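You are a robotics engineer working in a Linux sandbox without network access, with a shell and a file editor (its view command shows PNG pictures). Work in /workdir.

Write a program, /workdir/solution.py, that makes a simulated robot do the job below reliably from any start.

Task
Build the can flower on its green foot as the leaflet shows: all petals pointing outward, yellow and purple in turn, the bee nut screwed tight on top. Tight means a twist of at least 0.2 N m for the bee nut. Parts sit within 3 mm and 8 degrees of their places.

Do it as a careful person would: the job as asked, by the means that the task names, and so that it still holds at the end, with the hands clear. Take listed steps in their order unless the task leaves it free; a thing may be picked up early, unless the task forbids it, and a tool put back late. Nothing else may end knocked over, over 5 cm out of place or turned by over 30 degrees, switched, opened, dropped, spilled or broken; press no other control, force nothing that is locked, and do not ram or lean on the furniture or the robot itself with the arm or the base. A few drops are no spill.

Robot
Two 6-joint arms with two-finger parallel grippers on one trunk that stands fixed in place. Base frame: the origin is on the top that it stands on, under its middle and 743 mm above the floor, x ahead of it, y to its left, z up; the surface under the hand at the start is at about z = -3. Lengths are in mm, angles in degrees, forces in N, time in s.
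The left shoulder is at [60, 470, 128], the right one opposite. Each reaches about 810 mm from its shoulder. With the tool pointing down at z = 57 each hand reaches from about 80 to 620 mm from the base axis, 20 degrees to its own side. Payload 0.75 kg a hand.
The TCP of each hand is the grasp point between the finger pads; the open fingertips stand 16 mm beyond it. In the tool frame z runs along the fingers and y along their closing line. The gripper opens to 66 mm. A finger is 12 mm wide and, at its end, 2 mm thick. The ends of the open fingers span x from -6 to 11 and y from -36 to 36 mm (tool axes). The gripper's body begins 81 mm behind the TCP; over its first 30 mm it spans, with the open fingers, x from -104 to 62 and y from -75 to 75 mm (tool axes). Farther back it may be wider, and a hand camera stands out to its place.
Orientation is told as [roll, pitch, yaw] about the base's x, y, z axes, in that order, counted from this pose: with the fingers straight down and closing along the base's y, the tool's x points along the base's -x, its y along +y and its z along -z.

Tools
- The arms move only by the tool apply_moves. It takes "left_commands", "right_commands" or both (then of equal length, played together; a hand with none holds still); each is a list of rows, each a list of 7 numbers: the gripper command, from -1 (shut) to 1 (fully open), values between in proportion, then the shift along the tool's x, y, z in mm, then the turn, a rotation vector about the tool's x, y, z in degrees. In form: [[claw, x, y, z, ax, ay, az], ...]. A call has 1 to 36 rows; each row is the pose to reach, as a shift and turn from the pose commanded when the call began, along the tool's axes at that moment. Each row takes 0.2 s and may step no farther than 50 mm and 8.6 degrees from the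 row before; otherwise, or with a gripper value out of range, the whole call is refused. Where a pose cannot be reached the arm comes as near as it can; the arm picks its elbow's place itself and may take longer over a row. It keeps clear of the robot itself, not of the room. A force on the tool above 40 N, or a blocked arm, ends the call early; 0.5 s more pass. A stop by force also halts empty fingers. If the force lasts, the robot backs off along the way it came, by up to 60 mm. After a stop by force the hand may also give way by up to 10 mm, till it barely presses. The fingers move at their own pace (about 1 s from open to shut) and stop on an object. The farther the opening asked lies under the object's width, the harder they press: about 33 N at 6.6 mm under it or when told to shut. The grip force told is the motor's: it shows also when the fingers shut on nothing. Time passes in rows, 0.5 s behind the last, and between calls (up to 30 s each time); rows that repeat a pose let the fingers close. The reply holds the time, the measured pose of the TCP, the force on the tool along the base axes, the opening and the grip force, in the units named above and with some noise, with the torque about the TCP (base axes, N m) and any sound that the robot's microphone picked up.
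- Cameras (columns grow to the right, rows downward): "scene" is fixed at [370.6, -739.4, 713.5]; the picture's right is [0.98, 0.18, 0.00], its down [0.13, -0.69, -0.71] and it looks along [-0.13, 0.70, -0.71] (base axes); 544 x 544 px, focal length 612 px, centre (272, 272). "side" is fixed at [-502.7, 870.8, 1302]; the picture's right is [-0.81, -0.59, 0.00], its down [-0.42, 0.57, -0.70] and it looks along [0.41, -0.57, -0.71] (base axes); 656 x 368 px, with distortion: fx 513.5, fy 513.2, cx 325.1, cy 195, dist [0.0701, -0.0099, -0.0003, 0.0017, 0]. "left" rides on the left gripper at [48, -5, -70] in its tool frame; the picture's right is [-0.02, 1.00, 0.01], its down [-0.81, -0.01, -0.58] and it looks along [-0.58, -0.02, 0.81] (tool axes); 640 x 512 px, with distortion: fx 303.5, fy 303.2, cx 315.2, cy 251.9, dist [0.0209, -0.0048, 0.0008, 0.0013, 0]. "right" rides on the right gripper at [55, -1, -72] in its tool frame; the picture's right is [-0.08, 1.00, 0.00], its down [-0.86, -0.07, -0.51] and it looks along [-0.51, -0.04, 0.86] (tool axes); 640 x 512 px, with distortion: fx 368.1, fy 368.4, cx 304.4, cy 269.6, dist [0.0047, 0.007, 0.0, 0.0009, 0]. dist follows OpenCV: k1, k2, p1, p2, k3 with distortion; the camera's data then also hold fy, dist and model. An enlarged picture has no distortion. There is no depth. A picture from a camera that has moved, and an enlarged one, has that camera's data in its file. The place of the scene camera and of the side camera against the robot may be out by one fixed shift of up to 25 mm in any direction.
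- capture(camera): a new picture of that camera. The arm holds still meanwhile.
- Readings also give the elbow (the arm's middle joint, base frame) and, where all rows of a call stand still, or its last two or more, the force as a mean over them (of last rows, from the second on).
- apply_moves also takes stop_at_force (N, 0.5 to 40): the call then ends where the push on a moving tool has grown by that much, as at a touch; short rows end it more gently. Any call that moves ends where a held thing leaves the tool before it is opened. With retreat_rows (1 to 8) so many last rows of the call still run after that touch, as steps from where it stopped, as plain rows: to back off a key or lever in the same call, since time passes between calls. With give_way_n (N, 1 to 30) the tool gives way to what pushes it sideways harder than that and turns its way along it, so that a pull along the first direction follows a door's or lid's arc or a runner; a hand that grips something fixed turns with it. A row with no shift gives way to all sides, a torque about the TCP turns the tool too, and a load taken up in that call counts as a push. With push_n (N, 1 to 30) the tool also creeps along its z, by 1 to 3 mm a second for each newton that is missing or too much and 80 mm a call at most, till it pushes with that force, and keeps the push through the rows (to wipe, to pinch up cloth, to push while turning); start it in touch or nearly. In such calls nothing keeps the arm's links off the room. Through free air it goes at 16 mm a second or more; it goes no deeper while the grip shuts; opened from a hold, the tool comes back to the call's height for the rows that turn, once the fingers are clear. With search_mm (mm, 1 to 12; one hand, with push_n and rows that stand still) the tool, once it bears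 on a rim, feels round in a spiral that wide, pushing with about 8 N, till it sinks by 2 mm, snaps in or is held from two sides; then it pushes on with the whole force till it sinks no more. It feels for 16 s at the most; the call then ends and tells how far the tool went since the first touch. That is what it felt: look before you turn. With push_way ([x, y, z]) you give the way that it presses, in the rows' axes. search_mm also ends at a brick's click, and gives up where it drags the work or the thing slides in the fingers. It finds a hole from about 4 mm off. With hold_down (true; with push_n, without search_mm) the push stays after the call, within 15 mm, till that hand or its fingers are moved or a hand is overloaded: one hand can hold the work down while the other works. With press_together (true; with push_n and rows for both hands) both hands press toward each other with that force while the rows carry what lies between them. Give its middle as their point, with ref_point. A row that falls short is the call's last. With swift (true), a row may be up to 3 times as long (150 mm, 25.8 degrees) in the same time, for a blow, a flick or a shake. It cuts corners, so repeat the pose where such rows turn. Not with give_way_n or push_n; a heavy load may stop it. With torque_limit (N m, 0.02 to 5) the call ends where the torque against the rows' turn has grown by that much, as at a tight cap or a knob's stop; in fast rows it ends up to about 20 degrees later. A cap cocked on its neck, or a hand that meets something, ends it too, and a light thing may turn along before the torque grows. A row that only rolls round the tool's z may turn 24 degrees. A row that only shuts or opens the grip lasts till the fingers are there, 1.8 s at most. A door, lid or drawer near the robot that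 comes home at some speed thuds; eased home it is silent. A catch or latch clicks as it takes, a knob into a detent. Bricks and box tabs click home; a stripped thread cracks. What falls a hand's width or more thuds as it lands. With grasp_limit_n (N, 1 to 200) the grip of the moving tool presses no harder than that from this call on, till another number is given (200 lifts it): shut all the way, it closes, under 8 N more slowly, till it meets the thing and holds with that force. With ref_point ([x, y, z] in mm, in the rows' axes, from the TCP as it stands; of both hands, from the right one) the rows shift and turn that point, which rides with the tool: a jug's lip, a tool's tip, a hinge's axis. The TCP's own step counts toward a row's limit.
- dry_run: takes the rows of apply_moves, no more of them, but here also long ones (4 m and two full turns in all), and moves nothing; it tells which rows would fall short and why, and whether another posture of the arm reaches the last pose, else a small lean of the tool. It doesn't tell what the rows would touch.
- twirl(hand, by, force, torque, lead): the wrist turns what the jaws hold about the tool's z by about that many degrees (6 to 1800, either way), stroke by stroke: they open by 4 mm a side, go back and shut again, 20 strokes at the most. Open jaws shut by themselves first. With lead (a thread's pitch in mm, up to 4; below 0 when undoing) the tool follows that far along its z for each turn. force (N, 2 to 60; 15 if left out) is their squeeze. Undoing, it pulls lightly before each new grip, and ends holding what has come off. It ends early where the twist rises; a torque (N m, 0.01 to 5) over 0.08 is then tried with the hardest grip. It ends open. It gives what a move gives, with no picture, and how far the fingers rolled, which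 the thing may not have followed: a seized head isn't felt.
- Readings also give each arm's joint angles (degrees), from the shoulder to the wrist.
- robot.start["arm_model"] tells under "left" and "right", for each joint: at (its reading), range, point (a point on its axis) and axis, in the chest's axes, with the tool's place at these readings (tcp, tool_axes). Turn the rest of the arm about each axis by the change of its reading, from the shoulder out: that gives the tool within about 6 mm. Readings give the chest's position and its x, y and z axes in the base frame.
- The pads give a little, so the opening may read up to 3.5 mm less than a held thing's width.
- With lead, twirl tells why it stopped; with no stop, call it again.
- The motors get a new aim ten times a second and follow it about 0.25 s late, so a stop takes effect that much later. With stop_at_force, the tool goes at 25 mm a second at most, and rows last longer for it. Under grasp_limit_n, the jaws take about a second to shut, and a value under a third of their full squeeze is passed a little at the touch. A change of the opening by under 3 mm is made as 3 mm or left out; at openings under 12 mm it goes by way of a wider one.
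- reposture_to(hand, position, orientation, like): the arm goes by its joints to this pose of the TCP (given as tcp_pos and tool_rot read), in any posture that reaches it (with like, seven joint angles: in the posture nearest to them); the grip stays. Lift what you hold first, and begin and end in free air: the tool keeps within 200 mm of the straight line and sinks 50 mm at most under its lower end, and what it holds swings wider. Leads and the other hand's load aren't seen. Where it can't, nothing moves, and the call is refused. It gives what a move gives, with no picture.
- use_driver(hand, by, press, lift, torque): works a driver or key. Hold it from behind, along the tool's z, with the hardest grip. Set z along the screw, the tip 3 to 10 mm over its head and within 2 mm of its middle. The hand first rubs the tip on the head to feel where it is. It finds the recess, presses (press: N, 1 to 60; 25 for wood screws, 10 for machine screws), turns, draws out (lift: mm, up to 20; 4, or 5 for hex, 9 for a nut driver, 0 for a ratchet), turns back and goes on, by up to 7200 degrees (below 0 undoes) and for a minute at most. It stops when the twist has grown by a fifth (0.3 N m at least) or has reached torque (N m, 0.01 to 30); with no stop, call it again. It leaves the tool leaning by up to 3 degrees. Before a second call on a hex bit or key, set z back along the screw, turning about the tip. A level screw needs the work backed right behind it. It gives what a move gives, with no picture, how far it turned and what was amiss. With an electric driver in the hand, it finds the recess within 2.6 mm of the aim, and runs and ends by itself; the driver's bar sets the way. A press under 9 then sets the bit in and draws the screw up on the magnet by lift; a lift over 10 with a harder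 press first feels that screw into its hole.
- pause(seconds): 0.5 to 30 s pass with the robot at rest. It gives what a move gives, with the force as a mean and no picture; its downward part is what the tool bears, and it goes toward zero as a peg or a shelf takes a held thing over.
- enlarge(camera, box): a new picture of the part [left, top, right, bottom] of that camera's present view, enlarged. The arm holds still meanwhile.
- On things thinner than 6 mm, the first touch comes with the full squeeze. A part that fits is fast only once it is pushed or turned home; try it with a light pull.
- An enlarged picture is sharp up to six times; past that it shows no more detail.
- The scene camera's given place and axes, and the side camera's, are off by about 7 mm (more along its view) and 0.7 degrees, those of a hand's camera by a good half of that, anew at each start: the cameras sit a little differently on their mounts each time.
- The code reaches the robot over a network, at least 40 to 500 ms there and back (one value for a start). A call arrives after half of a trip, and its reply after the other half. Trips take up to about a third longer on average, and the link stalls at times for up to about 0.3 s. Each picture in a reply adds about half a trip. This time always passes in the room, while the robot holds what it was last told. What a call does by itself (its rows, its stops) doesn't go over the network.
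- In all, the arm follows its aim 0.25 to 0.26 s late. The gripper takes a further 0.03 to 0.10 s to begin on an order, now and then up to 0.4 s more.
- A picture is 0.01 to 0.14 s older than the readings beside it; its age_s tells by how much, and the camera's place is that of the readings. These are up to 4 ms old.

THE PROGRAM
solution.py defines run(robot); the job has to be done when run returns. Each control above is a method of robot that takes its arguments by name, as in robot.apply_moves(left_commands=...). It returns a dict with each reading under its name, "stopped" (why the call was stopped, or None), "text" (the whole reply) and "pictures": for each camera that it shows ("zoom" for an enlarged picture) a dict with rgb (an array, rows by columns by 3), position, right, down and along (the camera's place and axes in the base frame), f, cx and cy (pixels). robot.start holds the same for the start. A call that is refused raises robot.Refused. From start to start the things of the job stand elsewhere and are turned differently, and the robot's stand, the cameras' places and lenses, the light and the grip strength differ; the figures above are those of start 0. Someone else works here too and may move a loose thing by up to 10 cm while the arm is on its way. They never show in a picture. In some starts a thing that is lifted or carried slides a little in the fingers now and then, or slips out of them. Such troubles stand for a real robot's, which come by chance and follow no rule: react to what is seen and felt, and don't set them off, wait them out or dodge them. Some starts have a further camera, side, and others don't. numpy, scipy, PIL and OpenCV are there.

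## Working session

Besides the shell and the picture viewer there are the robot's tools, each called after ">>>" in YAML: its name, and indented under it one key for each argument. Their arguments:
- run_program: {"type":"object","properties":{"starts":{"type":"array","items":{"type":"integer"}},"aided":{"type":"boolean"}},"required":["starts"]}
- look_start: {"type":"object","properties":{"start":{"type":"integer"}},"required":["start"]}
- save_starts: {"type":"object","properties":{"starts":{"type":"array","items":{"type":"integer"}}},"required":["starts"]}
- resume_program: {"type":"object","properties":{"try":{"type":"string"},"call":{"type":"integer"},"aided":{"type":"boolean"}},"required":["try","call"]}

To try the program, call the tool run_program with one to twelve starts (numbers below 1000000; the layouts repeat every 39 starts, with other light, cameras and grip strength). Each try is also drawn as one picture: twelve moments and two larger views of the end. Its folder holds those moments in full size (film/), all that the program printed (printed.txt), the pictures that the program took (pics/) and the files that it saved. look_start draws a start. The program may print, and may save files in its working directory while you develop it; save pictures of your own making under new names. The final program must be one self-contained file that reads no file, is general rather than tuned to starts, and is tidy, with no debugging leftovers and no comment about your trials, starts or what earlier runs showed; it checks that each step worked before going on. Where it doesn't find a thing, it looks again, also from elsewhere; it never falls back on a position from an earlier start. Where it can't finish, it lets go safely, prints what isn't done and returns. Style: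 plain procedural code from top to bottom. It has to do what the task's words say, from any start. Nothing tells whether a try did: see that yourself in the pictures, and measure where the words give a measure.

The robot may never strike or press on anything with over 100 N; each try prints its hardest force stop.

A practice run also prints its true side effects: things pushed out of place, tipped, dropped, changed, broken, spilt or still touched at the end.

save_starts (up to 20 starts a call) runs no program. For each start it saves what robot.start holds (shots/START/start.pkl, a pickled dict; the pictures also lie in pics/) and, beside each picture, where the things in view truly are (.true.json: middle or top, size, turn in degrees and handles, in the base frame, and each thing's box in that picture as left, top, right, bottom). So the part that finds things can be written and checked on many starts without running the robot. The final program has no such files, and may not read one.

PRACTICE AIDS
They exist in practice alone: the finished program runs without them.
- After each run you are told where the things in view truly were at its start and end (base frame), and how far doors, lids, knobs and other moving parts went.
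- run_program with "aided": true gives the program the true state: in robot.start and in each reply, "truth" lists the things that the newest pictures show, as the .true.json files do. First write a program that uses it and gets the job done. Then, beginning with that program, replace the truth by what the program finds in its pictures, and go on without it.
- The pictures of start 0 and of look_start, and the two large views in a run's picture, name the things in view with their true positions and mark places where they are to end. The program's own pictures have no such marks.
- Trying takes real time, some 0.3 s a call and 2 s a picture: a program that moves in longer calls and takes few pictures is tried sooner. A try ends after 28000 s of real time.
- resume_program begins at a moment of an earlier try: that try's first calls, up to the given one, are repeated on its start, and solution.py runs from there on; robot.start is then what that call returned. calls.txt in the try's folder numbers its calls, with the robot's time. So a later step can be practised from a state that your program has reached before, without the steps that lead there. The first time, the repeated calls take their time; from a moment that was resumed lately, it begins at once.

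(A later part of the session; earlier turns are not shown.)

```bash
cd /workdir; sed -n '1,59p' src/20_shapes.py; cat src/40_pictures.py src/50_fitting.py; cat dev/build.sh
```

```text
# ---------------------------------------------------------------- the parts' shapes
# A piece is a convex solid with sampled edges. An edge sample holds its point, its direction, the normals of
# the faces on its two sides, and its sharpness: 1 for a ridge, -1 for a hollow, 0 if it shows only in outline.

STACK = ["bead", "leaves", "bead", "large disc", "spacer", "small disc", "dome", "bee"]
PETAL_OF = {"large disc": "large petal", "small disc": "small petal"}
KIT = {("foot", "green"): 1, ("bead", "green"): 2, ("leaves", "green"): 1, ("large disc", "wood"): 1,
       ("large petal", "purple"): 3, ("large petal", "yellow"): 3, ("spacer", "white"): 1,
       ("small disc", "wood"): 1, ("small petal", "teal"): 6, ("dome", "orange"): 1, ("bee", "brass"): 1}
LARGE_BLADE = [2.2, 3.4, 5.5, 7.7, 10.1, 12.5, 14.75, 16.7, 18.05, 18.7, 18.2, 16.6, 13.4, 8.5, 0]
SMALL_BLADE = [2.2, 3.1, 4.6, 6.3, 8.15, 10.0, 11.7, 13.2, 14.3, 14.7, 14.35, 13.0, 10.55, 6.7, 0]
LEAF_BLADE = [3.0, 4.75, 6.5, 8.15, 9.55, 10.7, 11.5, 11.9, 11.9, 11.45, 10.5, 9.0, 6.95, 4.3, 0]
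BLADE_ROOT, BLADE_LENGTH = shift(4, 0, 1.5) @ turn("y", -14), {"large petal": 60, "small petal": 42}


def circle(radius, height, count, start=0.0):
    angles = np.radians(start) + np.arange(count) * 2 * np.pi / count
    return np.c_[radius * np.cos(angles), radius * np.sin(angles), np.full(count, float(height))]


def between(a, b, spacing):
    count = max(1, int(round(norm(np.subtract(b, a)) / spacing)))
    return np.add(a, np.outer((np.arange(count) + 0.5) / count, np.subtract(b, a)))


def edge_samples(points, ways, first, second, sharp):
    columns = [np.broadcast_to(column, points.shape) for column in (points, ways, first, second)]
    return np.c_[np.hstack(columns), np.full(len(points), float(sharp))]


def turned_piece(profile, sharp=(), painted=True):
    """A round piece, from (radius, height) pairs that run up its outside and then inward."""
    profile = np.array(profile, float)
    normals = unit(np.diff(profile, axis=0)[:, ::-1] * [1, -1])
    edges, skin = [], []
    for i in range(1, len(profile) - 1):
        count = int(np.clip(5 * profile[i, 0], 20, 110))
        hollow = np.linalg.det(normals[i - 1:i + 1]) < -0.5
        edges.append(edge_samples(circle(*profile[i], count), circle(1, 0, count, 90), circle(*normals[i - 1], count),
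                                  circle(*normals[i], count), -1 if hollow else i in sharp))
    for low, high, normal in zip(profile, profile[1:], normals):
        for radius, height in between(low, high, 3.0):
            count = int(2 * radius) + 3
            skin.append(np.c_[circle(radius, height, count), circle(*normal, count)])
        if high[1] - low[1] > 1.4:
            for spot in between(low, high, max(1.1, norm(high - low) / 45)):
                edges.append(edge_samples(circle(*spot, 48), circle(*unit(high - low), 48), circle(*normal, 48, -3.75),
                                          circle(*normal, 48, 3.75), False))
    corners = np.vstack([circle(radius, height, 14) for radius, height in profile])
    return dict(edges=np.vstack(edges), skin=np.vstack(skin), corners=corners, painted=painted)


def blade_piece(pose, length, widths):
    side = np.c_[np.linspace(0, length, len(widths)), widths, np.zeros(len(widths))]
    rim = moved(pose, np.vstack([side, side[-2::-1] * [1, -1, 1]]))
    edges = [edge_samples(between(a, b, 1.6), unit(b - a), pose[:3, 2], -pose[:3, 2], True)
             for a, b in zip(rim, rim[1:])]
    face = np.vstack([np.linspace(spot, spot * [1, -1, 1], int(spot[1] / 1.6) + 1) for spot in side])
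    skin = np.c_[moved(pose, face), np.tile(pose[:3, 2], (len(face), 1))]
# ---------------------------------------------------------------- pictures

HUES = {"purple": (255, 315, 0.2), "teal": (146, 192, 0.25), "green": (85, 146, 0.2), "yellow": (42, 72, 0.3),
        "brass": (30, 50, 0.44), "wood": (22, 46, 0.25), "orange": (8, 34, 0.5)}


def take_picture(hand, box=None):
    taken = call("enlarge", camera=hand, box=box or [0, 0, *ARMS[hand]["lens"]["size"].tolist()])["pictures"]["zoom"]
    return dict(lens_of(taken), hand=hand, joints=read_joints(hand), gap=finger_gap(hand),
                rgb=cv2.GaussianBlur(np.asarray(taken["rgb"], np.float32), (0, 0), 0.8))


def zoom_on(hand, points, margin):
    """An enlarged picture that shows these points with a margin round them."""
    lens, local = ARMS[hand]["lens"], moved(inv(tool_pose(hand) @ ARMS[hand]["mount"]), points)
    size, spots = lens["size"], pixels(lens, local)
    pad = margin * lens["focal"] / max(local[:, 2].mean(), 50)
    low, high = np.clip(spots.min(0) - pad, 0, size), np.clip(spots.max(0) + pad, 0, size)
    half = size / 2 * np.clip(((high - low) / size).max(), 1 / 6, 1)
    middle = np.clip((low + high) / 2, half, size - half)
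    return take_picture(hand, np.round(np.r_[middle - half, middle + half]).astype(int).tolist())


def camera_of(picture):
    return pose_at(picture["hand"], picture["joints"]) @ ARMS[picture["hand"]]["mount"]


def pixels(picture, local):
    return local[..., :2] / np.maximum(local[..., 2:], 5.0) * picture["focal"] + picture["centre"]


def inside(picture, spots, border=3):
    return ((spots >= border) & (spots < picture["size"] - 1 - border)).all(-1)


def on_level(picture, spots, height):
    """Where the rays of these pixels pass a height over the table."""
    camera = camera_of(picture)
    slopes = (np.atleast_2d(spots) - picture["centre"]) / picture["focal"]
    rays = np.c_[slopes, np.ones(len(slopes))] @ camera[:3, :3].T
    return camera[:3, 3] + rays * (WORLD["table"] + height - camera[2, 3]) / np.minimum(rays[:, 2:], -0.05)


def values_at(image, spots):
    columns, rows = np.clip(np.round(spots), 0, np.array(image.shape[1::-1]) - 1).astype(int).T
    return image[rows, columns]


def grown(mask, reach):
    brush = cv2.getStructuringElement(cv2.MORPH_ELLIPSE, (2 * int(reach) + 1,) * 2)
    return cv2.dilate(mask.astype(np.uint8), brush) > 0


def patches(mask, least):
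    """The connected patches of a mask that have at least so many pixels, the largest first."""
    _, labels, stats, _ = cv2.connectedComponentsWithStats(mask.astype(np.uint8), connectivity=4)
    return [labels == i for i in 1 + np.argsort(-stats[1:, 4]) if stats[i, 4] >= least]


def outline_of(mask):
    return cv2.convexHull(cv2.findNonZero(mask.astype(np.uint8)))[:, 0].astype(float)


def finger_solids(gap):
    """The corners of convex solids that cover the fingers, in the tool frame."""
    rim = np.array([[5.6, -0.4, 0.4], [5.6, 2.5, 0.4], [22, 4.4, -52], [20, 28, -52],
                    [26.5, 6.6, -68], [26.5, 35, -68], [26.5, 8, -88], [26.5, 35, -88]]) + [0, gap / 2, 0]
    return [FINGERTIP + np.vstack([corners * [way, side, 1] for way in (-1, 1)])
            for side in (-1, 1) for corners in (rim[:4], rim[2:])]


def covered(picture, solids):
    """The pixels that these convex solids cover."""
    mask, back = np.zeros(picture["rgb"].shape[:2], np.uint8), inv(camera_of(picture))
    for corners in solids:
        cv2.fillConvexPoly(mask, cv2.convexHull(np.round(pixels(picture, moved(back, corners))).astype(np.int32)), 1)
    return mask > 0


def finger_mask(picture):
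    tool = pose_at(picture["hand"], picture["joints"])
    return covered(picture, [moved(tool, corners) for corners in finger_solids(picture["gap"])])


def parts_mask(picture, parts):
    return covered(picture, [moved(part["pose"], corners) for part in parts for corners in SHAPES[part["kind"]]["corners"]])


def steepness(picture):
    """The change of colour from pixel to pixel, as a share of the brightness."""
    smooth = np.log(cv2.GaussianBlur(picture["rgb"], (0, 0), 0.8) + 25)
    return np.hypot(cv2.Sobel(smooth, -1, 1, 0), cv2.Sobel(smooth, -1, 0, 1)).max(2) / 8


def learn_cast(picture):
    """Takes a camera's colour cast from the grey table."""
    rgb = picture["rgb"]
    plain = rgb[(steepness(picture) < 0.015) & (rgb.min(2) > 70) & (rgb.max(2) < 245) & (rgb.min(2) > 0.65 * rgb.max(2))]
    if len(plain) > 1000:
        ARMS[picture["hand"]]["casts"].append(np.median(plain / plain.mean(1, keepdims=True), axis=0))


def tones(picture):
    """Hue, saturation and brightness, with the colour cast taken out."""
    if "tones" not in picture:
        cast = np.median(ARMS[picture["hand"]]["casts"] or [np.ones(3)], axis=0)
        picture["tones"] = cv2.split(cv2.cvtColor(np.float32(picture["rgb"] / cast / 255), cv2.COLOR_RGB2HSV))
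    return picture["tones"]


def colour_mask(picture, colour):
    hue, saturation, brightness = tones(picture)
    if colour == "white":
        return (saturation < 0.25) & (brightness > 0.25)
    low, high, least = HUES[colour]
    high = high + 8 * (picture["rgb"][..., 0] > 245)  # too much light shifts warm colours toward yellow
    return (hue >= low) & (hue < high) & (saturation > least) & (saturation * brightness > 0.06)


def table_mask(picture):
    """The pixels of a wide picture that show bare table: large, smooth, grey patches."""
    _, saturation, brightness = tones(picture)
    plain = (saturation < 0.16) & (brightness > 0.17) & ~grown(steepness(picture) > 0.025, 1)
    plain &= ~grown(finger_mask(picture), 6)
    return np.any([np.zeros_like(plain)] + patches(plain, (0.27 * picture["focal"]) ** 2), axis=0)


def spots_in(picture):
    """The outlines, on the table, of what may be parts in a wide picture."""
    table, fingers = table_mask(picture), grown(finger_mask(picture), 8)
    warm = colour_mask(picture, "wood") | colour_mask(picture, "orange") | colour_mask(picture, "brass")
    masks = [colour_mask(picture, colour) for colour in ("purple", "teal", "green", "yellow")]
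    masks = [~grown(~grown(mask, 2), 2) for mask in masks + [warm]]
    if WORLD["surveyed"]:
        known = grown(parts_mask(picture, parts_that_are("loose", "built")), 4)
        table, masks = table | grown(known, 4), [mask & ~known for mask in masks]
    pale = grown(~grown(table | fingers | (tones(picture)[1] > 0.3), 6), 6)
    spots = []
    for mask in [~table, pale] + masks:
        for patch in patches(mask, 25):
            away, outline = cv2.distanceTransform(np.uint8(~patch), cv2.DIST_L2, 3), outline_of(patch)
            bare = max(table[(away > 4) & (away < reach)].sum() / (away < reach)[away > 4].sum() for reach in (10, 28))
            if bare > 0.22 and not fingers[patch].any() and inside(picture, outline).all():
                points = on_level(picture, outline, 8)
                if 3.5 < spread(points) < 80:
                    spots.append(points)
    return sorted(spots, key=spread, reverse=True)


def spread(points):
    return norm(points - points.mean(0), axis=1).max()


# ---------------------------------------------------------------- finding a part's pose in a picture

GOOD_FIT = 0.55


def facing_edges(shape, eye):
    """Which edge samples show from this place in the part's frame, unless something is in front."""
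    edges = shape["edges"]
    first, second = (np.einsum("ij,ij->i", eye - edges[:, :3], edges[:, i:i + 3]) > 0 for i in (6, 9))
    return np.flatnonzero(np.where(edges[:, 12] < 0, first & second, (first != second) | (first & (edges[:, 12] > 0))))


def behind(points, eye, planes, margin=0.0):
    """Which points a convex solid hides from the eye."""
    slope = (eye - points) @ planes[:, :3].T
    crossing = (margin - points @ planes[:, :3].T - planes[:, 3]) / np.where(slope == 0, 1e-9, slope)
    return np.where(slope < 0, crossing, 0).max(1, initial=0) < np.where(slope >= 0, crossing, 1).min(1, initial=1)


def hand_screens(hand, tool, gap, part=None):
    """What the hand and its load put in the camera's way, as (pose, planes)."""
    screens, load = [(tool, planes_of(corners)) for corners in finger_solids(gap)], ARMS[hand]["load"]
    if load and load is not part:
        screens += [(tool @ inv(load["grasp"]), planes) for planes in SHAPES[load["kind"]]["planes"]]
    return screens


def part_screens(place, part=None):
    """What stands in a camera's way near a place, as (pose, planes)."""
    fingers = [(tool_pose(hand), planes_of(corners)) for hand in offering_hands() for corners in finger_solids(finger_gap(hand))]
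    return fingers + [(near["pose"], planes) for near in parts_that_are("loose", "built")
                      if near is not part and norm((middle_of(near) - place)[:2]) < 100
                      for planes in SHAPES[near["kind"]]["planes"]]


def screens_in(picture, place, part=None):
    tool = pose_at(picture["hand"], picture["joints"])
    return hand_screens(picture["hand"], tool, picture["gap"], part) + part_screens(place, part)


def unscreened(points, eye, screens, margin=0.3):
    free = np.ones(len(points), bool)
    for pose, planes in screens:
        back = inv(pose)
        free[free] = ~behind(moved(back, points[free]), moved(back, eye), planes, margin)
    return free


def middle_of(part):
    return moved(part["pose"], SHAPES[part["kind"]]["middle"])


def seen_edges(picture, kind, pose, screens):
    """The edge samples that the picture shows, and their share of those that face the camera."""
    shape, camera = SHAPES[kind], camera_of(picture)
    eye = moved(inv(pose), camera[:3, 3])
    chosen = facing_edges(shape, eye)
    for piece, planes in enumerate(shape["planes"]):
        chosen = chosen[(shape["edges piece"][chosen] == piece) | ~behind(shape["edges"][chosen, :3], eye, planes, -0.05)]
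    points = moved(pose, shape["edges"][chosen, :3])
    shown = inside(picture, pixels(picture, moved(inv(camera), points))) & unscreened(points, camera[:3, 3], screens)
    return shape["edges"][chosen[shown]], shown.sum() / max(len(shown), 1)


def drawn_edges(picture, local, edges):
    """The pixels of edge samples, and the edges' normals in the picture."""
    spots = pixels(picture, moved(local, edges[:, :3]))
    ways = unit(pixels(picture, moved(local, edges[:, :3] + 0.1 * edges[:, 3:6])) - spots)
    return spots, ways[:, ::-1] * [-1, 1]


def contrasts(picture, spots, normals, reach):
    """The strength of an edge of the right direction at each offset along the normals."""
    step = max(0.5, reach / 20)
    offsets = np.arange(-int(reach / step) - 2, int(reach / step) + 3) * step
    grid = spots[:, None] + normals[:, None] * offsets[:, None]
    left, middle, right = (cv2.remap(picture["rgb"], np.float32(grid + side * normals[:, None, ::-1] * [-1.5, 1.5]),
                                     None, cv2.INTER_LINEAR, borderMode=cv2.BORDER_REPLICATE) for side in (-1, 0, 1))
    mean = (left + middle + right) / 3
    across = norm(mean[:, 2:] - mean[:, :-2], axis=2) / min(2 * step, 3)
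    return offsets[1:-1], np.maximum(across - norm(left - right, axis=2)[:, 1:-1] / 3, 0)


def nearest_edges(picture, spots, normals, reach):
    """How far along each normal the picture's edge lies, and whether there is one."""
    offsets, strength = contrasts(picture, spots, normals, reach)
    before, at, after = strength[:, :-2], strength[:, 1:-1], strength[:, 2:]
    peaks = at * (at >= before) * (at > after) * (at > 1.5)
    best = np.arange(len(spots)), (np.sqrt(peaks) * np.exp(-1.2 * (offsets[1:-1] / reach) ** 2)).argmax(1)
    fine = 0.5 * (before - after)[best] / np.minimum((before - 2 * at + after)[best], -1e-6)
    return offsets[1:-1][best[1]] + np.clip(fine, -1, 1) * (offsets[1] - offsets[0]), peaks[best] > 0


def edge_slopes(picture, local, edges, normals):
    """How many pixels each edge moves for a shift or a turn in the part's own frame."""
    points = moved(local, edges[:, :3])
    pull = np.c_[normals, -(normals * points[:, :2]).sum(1) / points[:, 2]] * picture["focal"] / points[:, 2:]
    pull = pull @ local[:3, :3]
    return np.c_[pull, np.radians(np.cross(edges[:, :3], pull))]


def slide_onto_edges(picture, local, edges, reach, depth):
    """Shifts a pose in the camera's frame to where most of its edges meet edges of the picture."""
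    spots, normals = drawn_edges(picture, local, edges)
    ray = moved(local, edges[:, :3]).mean(0)
    per_mm = picture["focal"] / ray[2]
    steps = np.linspace(-reach, reach, 2 * int(min(reach * per_mm / 1.5, 12)) + 3)
    shifts = np.array(list(itertools.product(steps, steps, np.linspace(-depth, depth, 5))))
    shifts = shifts * [1, 1, 0] + shifts[:, 2:] * unit(ray)
    travels = shifts @ local[:3, :3] @ edge_slopes(picture, local, edges, normals)[:, :3].T
    offsets, strength = contrasts(picture, spots, normals, np.abs(travels).max())
    strength = cv2.GaussianBlur(strength / (strength + 8), (3, 1), 0.6)
    cells = np.round((travels - offsets[0]) / (offsets[1] - offsets[0])).astype(int)
    return shift(*shifts[strength[np.arange(len(edges)), cells].sum(1).argmax()]) @ local


def fit_pose(picture, kind, pose, screens=(), reach=2.0, slack=(8.0, 8.0)):
    """Fits a part's edges to the picture. Slack tells how many mm and degrees the given pose may be off."""
    camera = camera_of(picture)
    prior = local = inv(camera) @ pose
    stiffness = np.diag(np.repeat(slack, 6 // len(slack)) ** -2.0)
    per_mm = picture["focal"] / max(moved(local, SHAPES[kind]["middle"])[2], 40)
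    widest = max(3.0, per_mm * min(reach, SHAPES[kind]["radius"] / 20))
    for turn_number, window in enumerate([*np.geomspace(widest, 2.5, 7), 2.5, 2.5]):
        if turn_number % 4 == 0:
            edges, shown = seen_edges(picture, kind, camera @ local, screens)
            if len(edges) < 20:
                return dict(kind=kind, pose=pose, score=0.0, shown=0.0)
        if turn_number == 0:
            local = slide_onto_edges(picture, local, edges[::1 + len(edges) // 160], reach, slack[0] / 2)
        spots, normals = drawn_edges(picture, local, edges)
        gaps, found = nearest_edges(picture, spots, normals, window)
        slopes, step = edge_slopes(picture, local, edges, normals), np.zeros(6)
        for width in window / np.array([1, 2, 3.5]):
            weights = found / (1 + ((gaps - slopes @ step) / width) ** 2) ** 2 * 1200 / len(edges) / window ** 2
            knowledge = slopes.T @ (slopes * weights[:, None])
            step = np.linalg.solve(knowledge + stiffness, slopes.T @ (weights * gaps) + stiffness @ six_of(inv(local) @ prior))
        local = local @ nudge(step)
    score = np.mean(found & (np.abs(gaps - slopes @ step) < max(0.8, 0.1 * per_mm)))
    return dict(kind=kind, pose=camera @ local, local=local, score=score, shown=shown, hand=picture["hand"],
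                joints=picture["joints"], scale=WORLD["scale"], doubt=inv(knowledge + stiffness))


def paint_share(picture, sighting, colour, screens):
    """The share of a part's painted surface that shows this colour, glare left out."""
    shape, local = SHAPES[sighting["kind"]], sighting["local"]
    skin, eye = shape["skin"][shape["painted"]], inv(local)[:3, 3]
    skin = skin[np.einsum("ij,ij->i", unit(eye - skin[:, :3]), skin[:, 3:]) > 0.3]
    for planes in shape["planes"][1:]:
        skin = skin[~behind(skin[:, :3] + skin[:, 3:], eye, planes)]
    spots = pixels(picture, moved(local, skin[:, :3]))
    spots = spots[inside(picture, spots) & unscreened(moved(sighting["pose"], skin[:, :3]), camera_of(picture)[:3, 3], screens)]
    right = values_at(colour_mask(picture, colour), spots)
    glare = ~right & (values_at(picture["rgb"], spots).max(1, initial=0) > 205) & (values_at(tones(picture)[1], spots) < 0.3)
    return right.sum() / (3 + np.sum(~glare))


def turned_rests(kind, rests):
    """The given poses, each turned about the vertical in fine steps."""
    period, step = SHAPES[kind]["period"], min(20.0, 300 / SHAPES[kind]["radius"])
    return [turn("z", angle) @ rest for rest in rests
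            for angle in np.arange(0, max(period, 1) if abs(rest[2, 2]) > 0.9999 else 360, step)]


def likely_poses(picture, kind, patch, place, rests, count):
    """The best of the given ways to lie near a place, by coarse edges and by a patch of the part's colour."""
    shape, camera = SHAPES[kind], camera_of(picture)
    back = inv(camera)
    cell = max(0.5, shape["radius"] / 42)
    shrink = min(1.0, moved(back, place)[2] / picture["focal"] / cell)
    small = dict(focal=picture["focal"] * shrink, centre=(picture["centre"] + 0.5) * shrink - 0.5)
    corner = pixels(small, moved(back, place)) - 64
    small["centre"] = small["centre"] - corner
    rgb, paint = (cv2.warpAffine(cv2.resize(image, None, fx=shrink, fy=shrink, interpolation=cv2.INTER_AREA),
                                 np.c_[np.eye(2), -corner], (128, 128), borderMode=cv2.BORDER_REPLICATE)
                  for image in (picture["rgb"], np.float32(patch)))
    slope = (cv2.Sobel(rgb, -1, 1, 0) + 1j * cv2.Sobel(rgb, -1, 0, 1)) / 8
    grain = (slope ** 2).sum(2) / ((np.abs(slope) ** 2).sum(2) + 60)
    waves = np.fft.fftfreq(128) ** 2
    grain, paint = np.fft.fft2(grain) * np.exp(-16 * (waves + waves[:, None])), np.fft.fft2(paint)
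    skin, ranked = shape["skin"][shape["painted"]], []
    for rest in rests:
        local = back @ shift(*(place - moved(rest, shape["middle"]))[:2], WORLD["table"]) @ rest
        eye = inv(local)[:3, 3]
        spots, normals = drawn_edges(small, local, shape["edges"][facing_edges(shape, eye)])
        facing = np.maximum(np.einsum("ij,ij->i", unit(eye - skin[:, :3]), skin[:, 3:]), 0)
        match = 0
        for seen, where, weights in ((grain, spots, (normals @ [1, 1j]) ** 2 / len(spots)),
                                     (paint, pixels(small, moved(local, skin[:, :3])), 0.3 * facing / (facing.sum() + 1e-6))):
            pattern = np.zeros((128, 128), np.complex64)
            np.add.at(pattern, tuple(np.round(where[:, ::-1]).astype(int).T % 128), weights)
            match = match + seen * np.fft.fft2(pattern).conj()
        match = np.fft.ifft2(match).real
        way = wrap(np.array(np.unravel_index(match.argmax(), match.shape))[::-1], 128)
        middle = moved(camera @ local, shape["middle"])
        target = on_level(picture, pixels(picture, moved(back, middle)) + way / shrink, middle[2] - WORLD["table"])[0]
        ranked.append((match.max(), shift(*target - middle) @ camera @ local))
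    chosen = []
    for _, pose in sorted(ranked, key=lambda entry: -entry[0]):
        if len(chosen) < count and all(np.trace(pose[:3, :3].T @ taken[:3, :3]) < 2.94 for taken in chosen):
            chosen.append(pose)
    return chosen


def right_way_round(picture, sighting):
    """Tells the two faces of a fallen nut apart: the one with the bee is full of sharp edges."""
    over = shift(z=NUT_HEIGHT * WORLD["scale"]) @ turn("x", 180)
    near, far = sorted((sighting["local"], sighting["local"] @ over), key=lambda local: -inv(local)[2, 3])
    figure, face, core, bore = (
        covered(picture, [moved(camera_of(picture) @ near, WORLD["scale"] * np.r_[circle(r, NUT_HEIGHT, 24), circle(r, z, 24)])])
        for r, z in ((9.5, NUT_HEIGHT + 10), (14, NUT_HEIGHT), (11, NUT_HEIGHT), (5, NUT_HEIGHT)))
    per_mm = picture["focal"] / near[2, 3]
    busy = (steepness(picture) * per_mm > 0.35) & figure & (core | ~face) & ~bore & ~finger_mask(picture)
    local = near if busy.sum() > 22 * per_mm ** 2 else far
    return dict(sighting, local=local, pose=camera_of(picture) @ local)


def best_fit(picture, kind, colour, poses, part=None, **options):
    """The best fit from these poses, if it is good and shows the colour. A known part in its place need only fit well."""
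    screens, best = screens_in(picture, poses[0][:3, 3], part), None
    for pose in poses:
        sighting = fit_pose(picture, kind, pose, screens, **options)
        if 0.33 < sighting["score"]:
            again = fit_pose(picture, kind, sighting["pose"], screens, **dict(options, reach=1.2))
            sighting = again if again["score"] > sighting["score"] - 0.03 else sighting
        sighting["colour"], better = colour, sighting["score"] > (best["score"] if best else GOOD_FIT)
        trusted = not colour or part and sighting["score"] > 0.78 and same_part(part, sighting, 12)
        if better and (trusted or paint_share(picture, sighting, colour, screens) > 0.35):
            best = sighting
            if best["score"] > 0.85:
                break
    if best and colour == "brass" and (best["pose"][2, 2] < 0.9 or 9 < lowest_point(best) < 22 and WORLD["surveyed"]):
        return right_way_round(picture, best)
    return best


def ways_to_lie(kind, thorough):
    """The poses in which a part is looked for: the common ones, or the rare ones and any slant."""
    rests = SHAPES[kind]["rests"]
    if not thorough:
        return turned_rests(kind, rests.values() if "petal" in kind else [rests["upright"]])
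    slants = [turn("y", pitch) @ turn("x", roll) for pitch in (-40, -12, 15, 42) for roll in range(15, 360, 30)]
    slants += [turn("y", -90) @ turn("z", roll) for roll in range(-63, 64, 7)]
    if "petal" not in kind:
        slants = [*list(rests.values())[1:], turn("x", 20), turn("x", 45), turn("x", 135)]
    if kind in PETAL_OF:
        slants = [turn("x", tilt) @ turn("z", twist) for tilt in (12, 24, 40) for twist in range(0, 60, 10)]
    return turned_rests(kind, [shift(z=-moved(pose, SHAPES[kind]["hull"])[:, 2].min()) @ pose for pose in slants])


#!/bin/bash
cd /workdir && cat src/*.py > main.py && python3 -m py_compile main.py
```

```bash
cd /workdir; awk 'length>120{print FILENAME":"FNR": "$0}' src/*.py | cut -c5-
```

```text
10_arm.py:29:         ARMS[hand].update(told_mount=mount, sighted_mount=mount, mount=mount, lens=lens_of(robot.start["pictures"][hand]))
10_arm.py:169:         learn_friction(hand, np.where(np.abs(stretch) >= LEAST_STEP, np.sign(stretch), np.sign(slide) * (np.abs(slide) > 0.2)))
10_arm.py:238:         slopes = np.stack([aiming_errors(hand, joints + step, goal, point, across) - errors for step in np.eye(6) / 10], 1) * 10
10_arm.py:239:         changes = [-np.linalg.solve(slopes.T @ slopes * np.outer(subset, subset) + 0.01 * np.eye(6), errors @ slopes * subset)
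20_shapes.py:127:                      waist=corners[0][:, 2].max() / 2, middle=(hull.min(0) + hull.max(0)) / 2, hull=hull[ConvexHull(hull).vertices])
40_pictures.py:86:     return covered(picture, [moved(part["pose"], corners) for part in parts for corners in SHAPES[part["kind"]]["corners"]])
40_pictures.py:98:     plain = rgb[(steepness(picture) < 0.015) & (rgb.min(2) > 70) & (rgb.max(2) < 245) & (rgb.min(2) > 0.65 * rgb.max(2))]
50_fitting.py:30:     fingers = [(tool_pose(hand), planes_of(corners)) for hand in offering_hands() for corners in finger_solids(finger_gap(hand))]
50_fitting.py:59:         chosen = chosen[(shape["edges piece"][chosen] == piece) | ~behind(shape["edges"][chosen, :3], eye, planes, -0.05)]
50_fitting.py:137:             step = np.linalg.solve(knowledge + stiffness, slopes.T @ (weights * gaps) + stiffness @ six_of(inv(local) @ prior))
50_fitting.py:152:     spots = spots[inside(picture, spots) & unscreened(moved(sighting["pose"], skin[:, :3]), camera_of(picture)[:3, 3], screens)]
50_fitting.py:154:     glare = ~right & (values_at(picture["rgb"], spots).max(1, initial=0) > 205) & (values_at(tones(picture)[1], spots) < 0.3)
50_fitting.py:189:                                      (paint, pixels(small, moved(local, skin[:, :3])), 0.3 * facing / (facing.sum() + 1e-6))):
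50_fitting.py:210:         covered(picture, [moved(camera_of(picture) @ near, WORLD["scale"] * np.r_[circle(r, NUT_HEIGHT, 24), circle(r, z, 24)])])
50_fitting.py:219:     """The best fit from these poses, if it is good and shows the colour. A known part in its place need only fit well."""
60_survey.py:109:                 sightings=[sighting], failed=[], setbacks=0, removals=0, slot=None, effort=0.0, rise=0.0, twist=0.0, checked=0)
60_survey.py:186:             slopes[range(len(errors)), :, 26 + 6 * owners + i] = (calibration_errors(values, still + step) - errors) * 100
60_survey.py:276:     WORLD.update(table=-4.0, parts=[], sightings=[], blanks=[], missed=[], sought=[], fixed=robot_cloud(), surveyed=False)
65_looking.py:54:                  @ turn("y", aside) @ turn("x", -10) @ inv(ARMS[hand]["mount"]) for tilt, roll, distance, aside in steps]
65_looking.py:88:         if core.any() and per_mm > 0.6 and (ground < 30 or norm((on_level(wide, middle, 100) - rod_top())[0, :2]) < 100):
65_looking.py:114:         clear = any((sighting["kind"], sighting["colour"]) == sort and sighting["score"] > 0.8 for sighting in sightings)
65_looking.py:189:         disc["pose"] = fit_pose(picture, kind, pose, screens_in(picture, middle_of(disc), disc), 0.5, (1.0, 2.0))["pose"]
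65_looking.py:207:         sightings += [recognise(picture, kind, colour, patch, rare, part) for patch in paint[:1] for rare in (False, True)]
65_looking.py:217:         sighting = max(filter(None, [sighting, *sightings_near(picture, part)]), key=lambda rival: rival["score"], default=None)
65_looking.py:235:     sighting = fit_pose(picture, disc["kind"], disc["pose"], screens_in(picture, middle_of(disc), disc), 1.5, (0.8, 0.3))
65_looking.py:271:             if rival and (not sighting or rival["score"] - sighting["score"] > 0.15 - 0.11 * same_part(rival, sighting, 12)):
70_planning.py:136:         places.append(dict(pose=pose, rises=(0.0, 20.0), cost=4.0 * (part["kind"] == "small petal" and rest[2, 2] > 0.5)))
70_planning.py:202:                 costs[i] = with_crowding(costs[i], places[i], grasps, gap, tree, 0.1 if part["state"] == "held" else 0.6)
70_planning.py:271:     return [dict(pose=shift(*seat) @ turn("z", yaw), rises=rises, cost=0.0, level=level, upright=kind == "bee", hands=hands)
70_planning.py:276:     return disc["pose"] @ turn("z", 60 * number) @ shift(*WORLD["scale"] * np.r_[SLOT_RADIUS[disc["kind"]], 0, PLATE_HEIGHT])
70_planning.py:284:         numbers = {number for number in numbers if (number - earlier["slot"]) % 2 == (petal["colour"] != earlier["colour"])}
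70_planning.py:285:     return [dict(pose=slot_pose(disc_for(petal), number), rises=(1.0, 18.0), cost=2.5 * (number != petal["slot"]), slot=number)
70_planning.py:293:     planting = np.min([with_crowding(reach_costs(goal, grasps), goal, grasps, gap, tree) for goal in slot_goals(petal)], 0)
70_planning.py:296:     for spot, taker, (tilt, aside), spin in itertools.product(spots, HANDS, ((40, 0), (68, -40), (68, 40)), range(0, 360, 30)):
70_planning.py:297:         pose = shift(*spot) @ turn("z", bearing(ARMS[taker]["shoulder"] - spot) + aside) @ turn("y", tilt) @ turn("z", spin)
80_handling.py:228:     while rise < place["rises"][0] and ease(hand, [shift(z=rise) @ seat @ part["grasp"]], finger_gap(hand) + PLAY, tree)[0] < 0.5:
85_nut.py:66:     path = joints_for(hand, [axis @ shift(z=-PITCH * angle / 360) @ turn("z", -angle) @ inv(axis) @ start for angle in angles])
85_nut.py:155:     hand = max(HANDS, key=lambda hand: len(stroke_for(hand, grasp, rod_top())) - norm(tool_pose(hand)[:3, 3] - rod_top()) / 80)
90_job.py:62:         len(part["failed"]) // 3, not is_awkward(part), norm((part["pose"] - foot()["pose"])[:2, 3]) / 200 - part["effort"]))
90_job.py:118:     return [petal for petal in parts_that_are("built", kind=PETAL_OF.get(anchor()["kind"], "none")) if petal["checked"] < count]
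```

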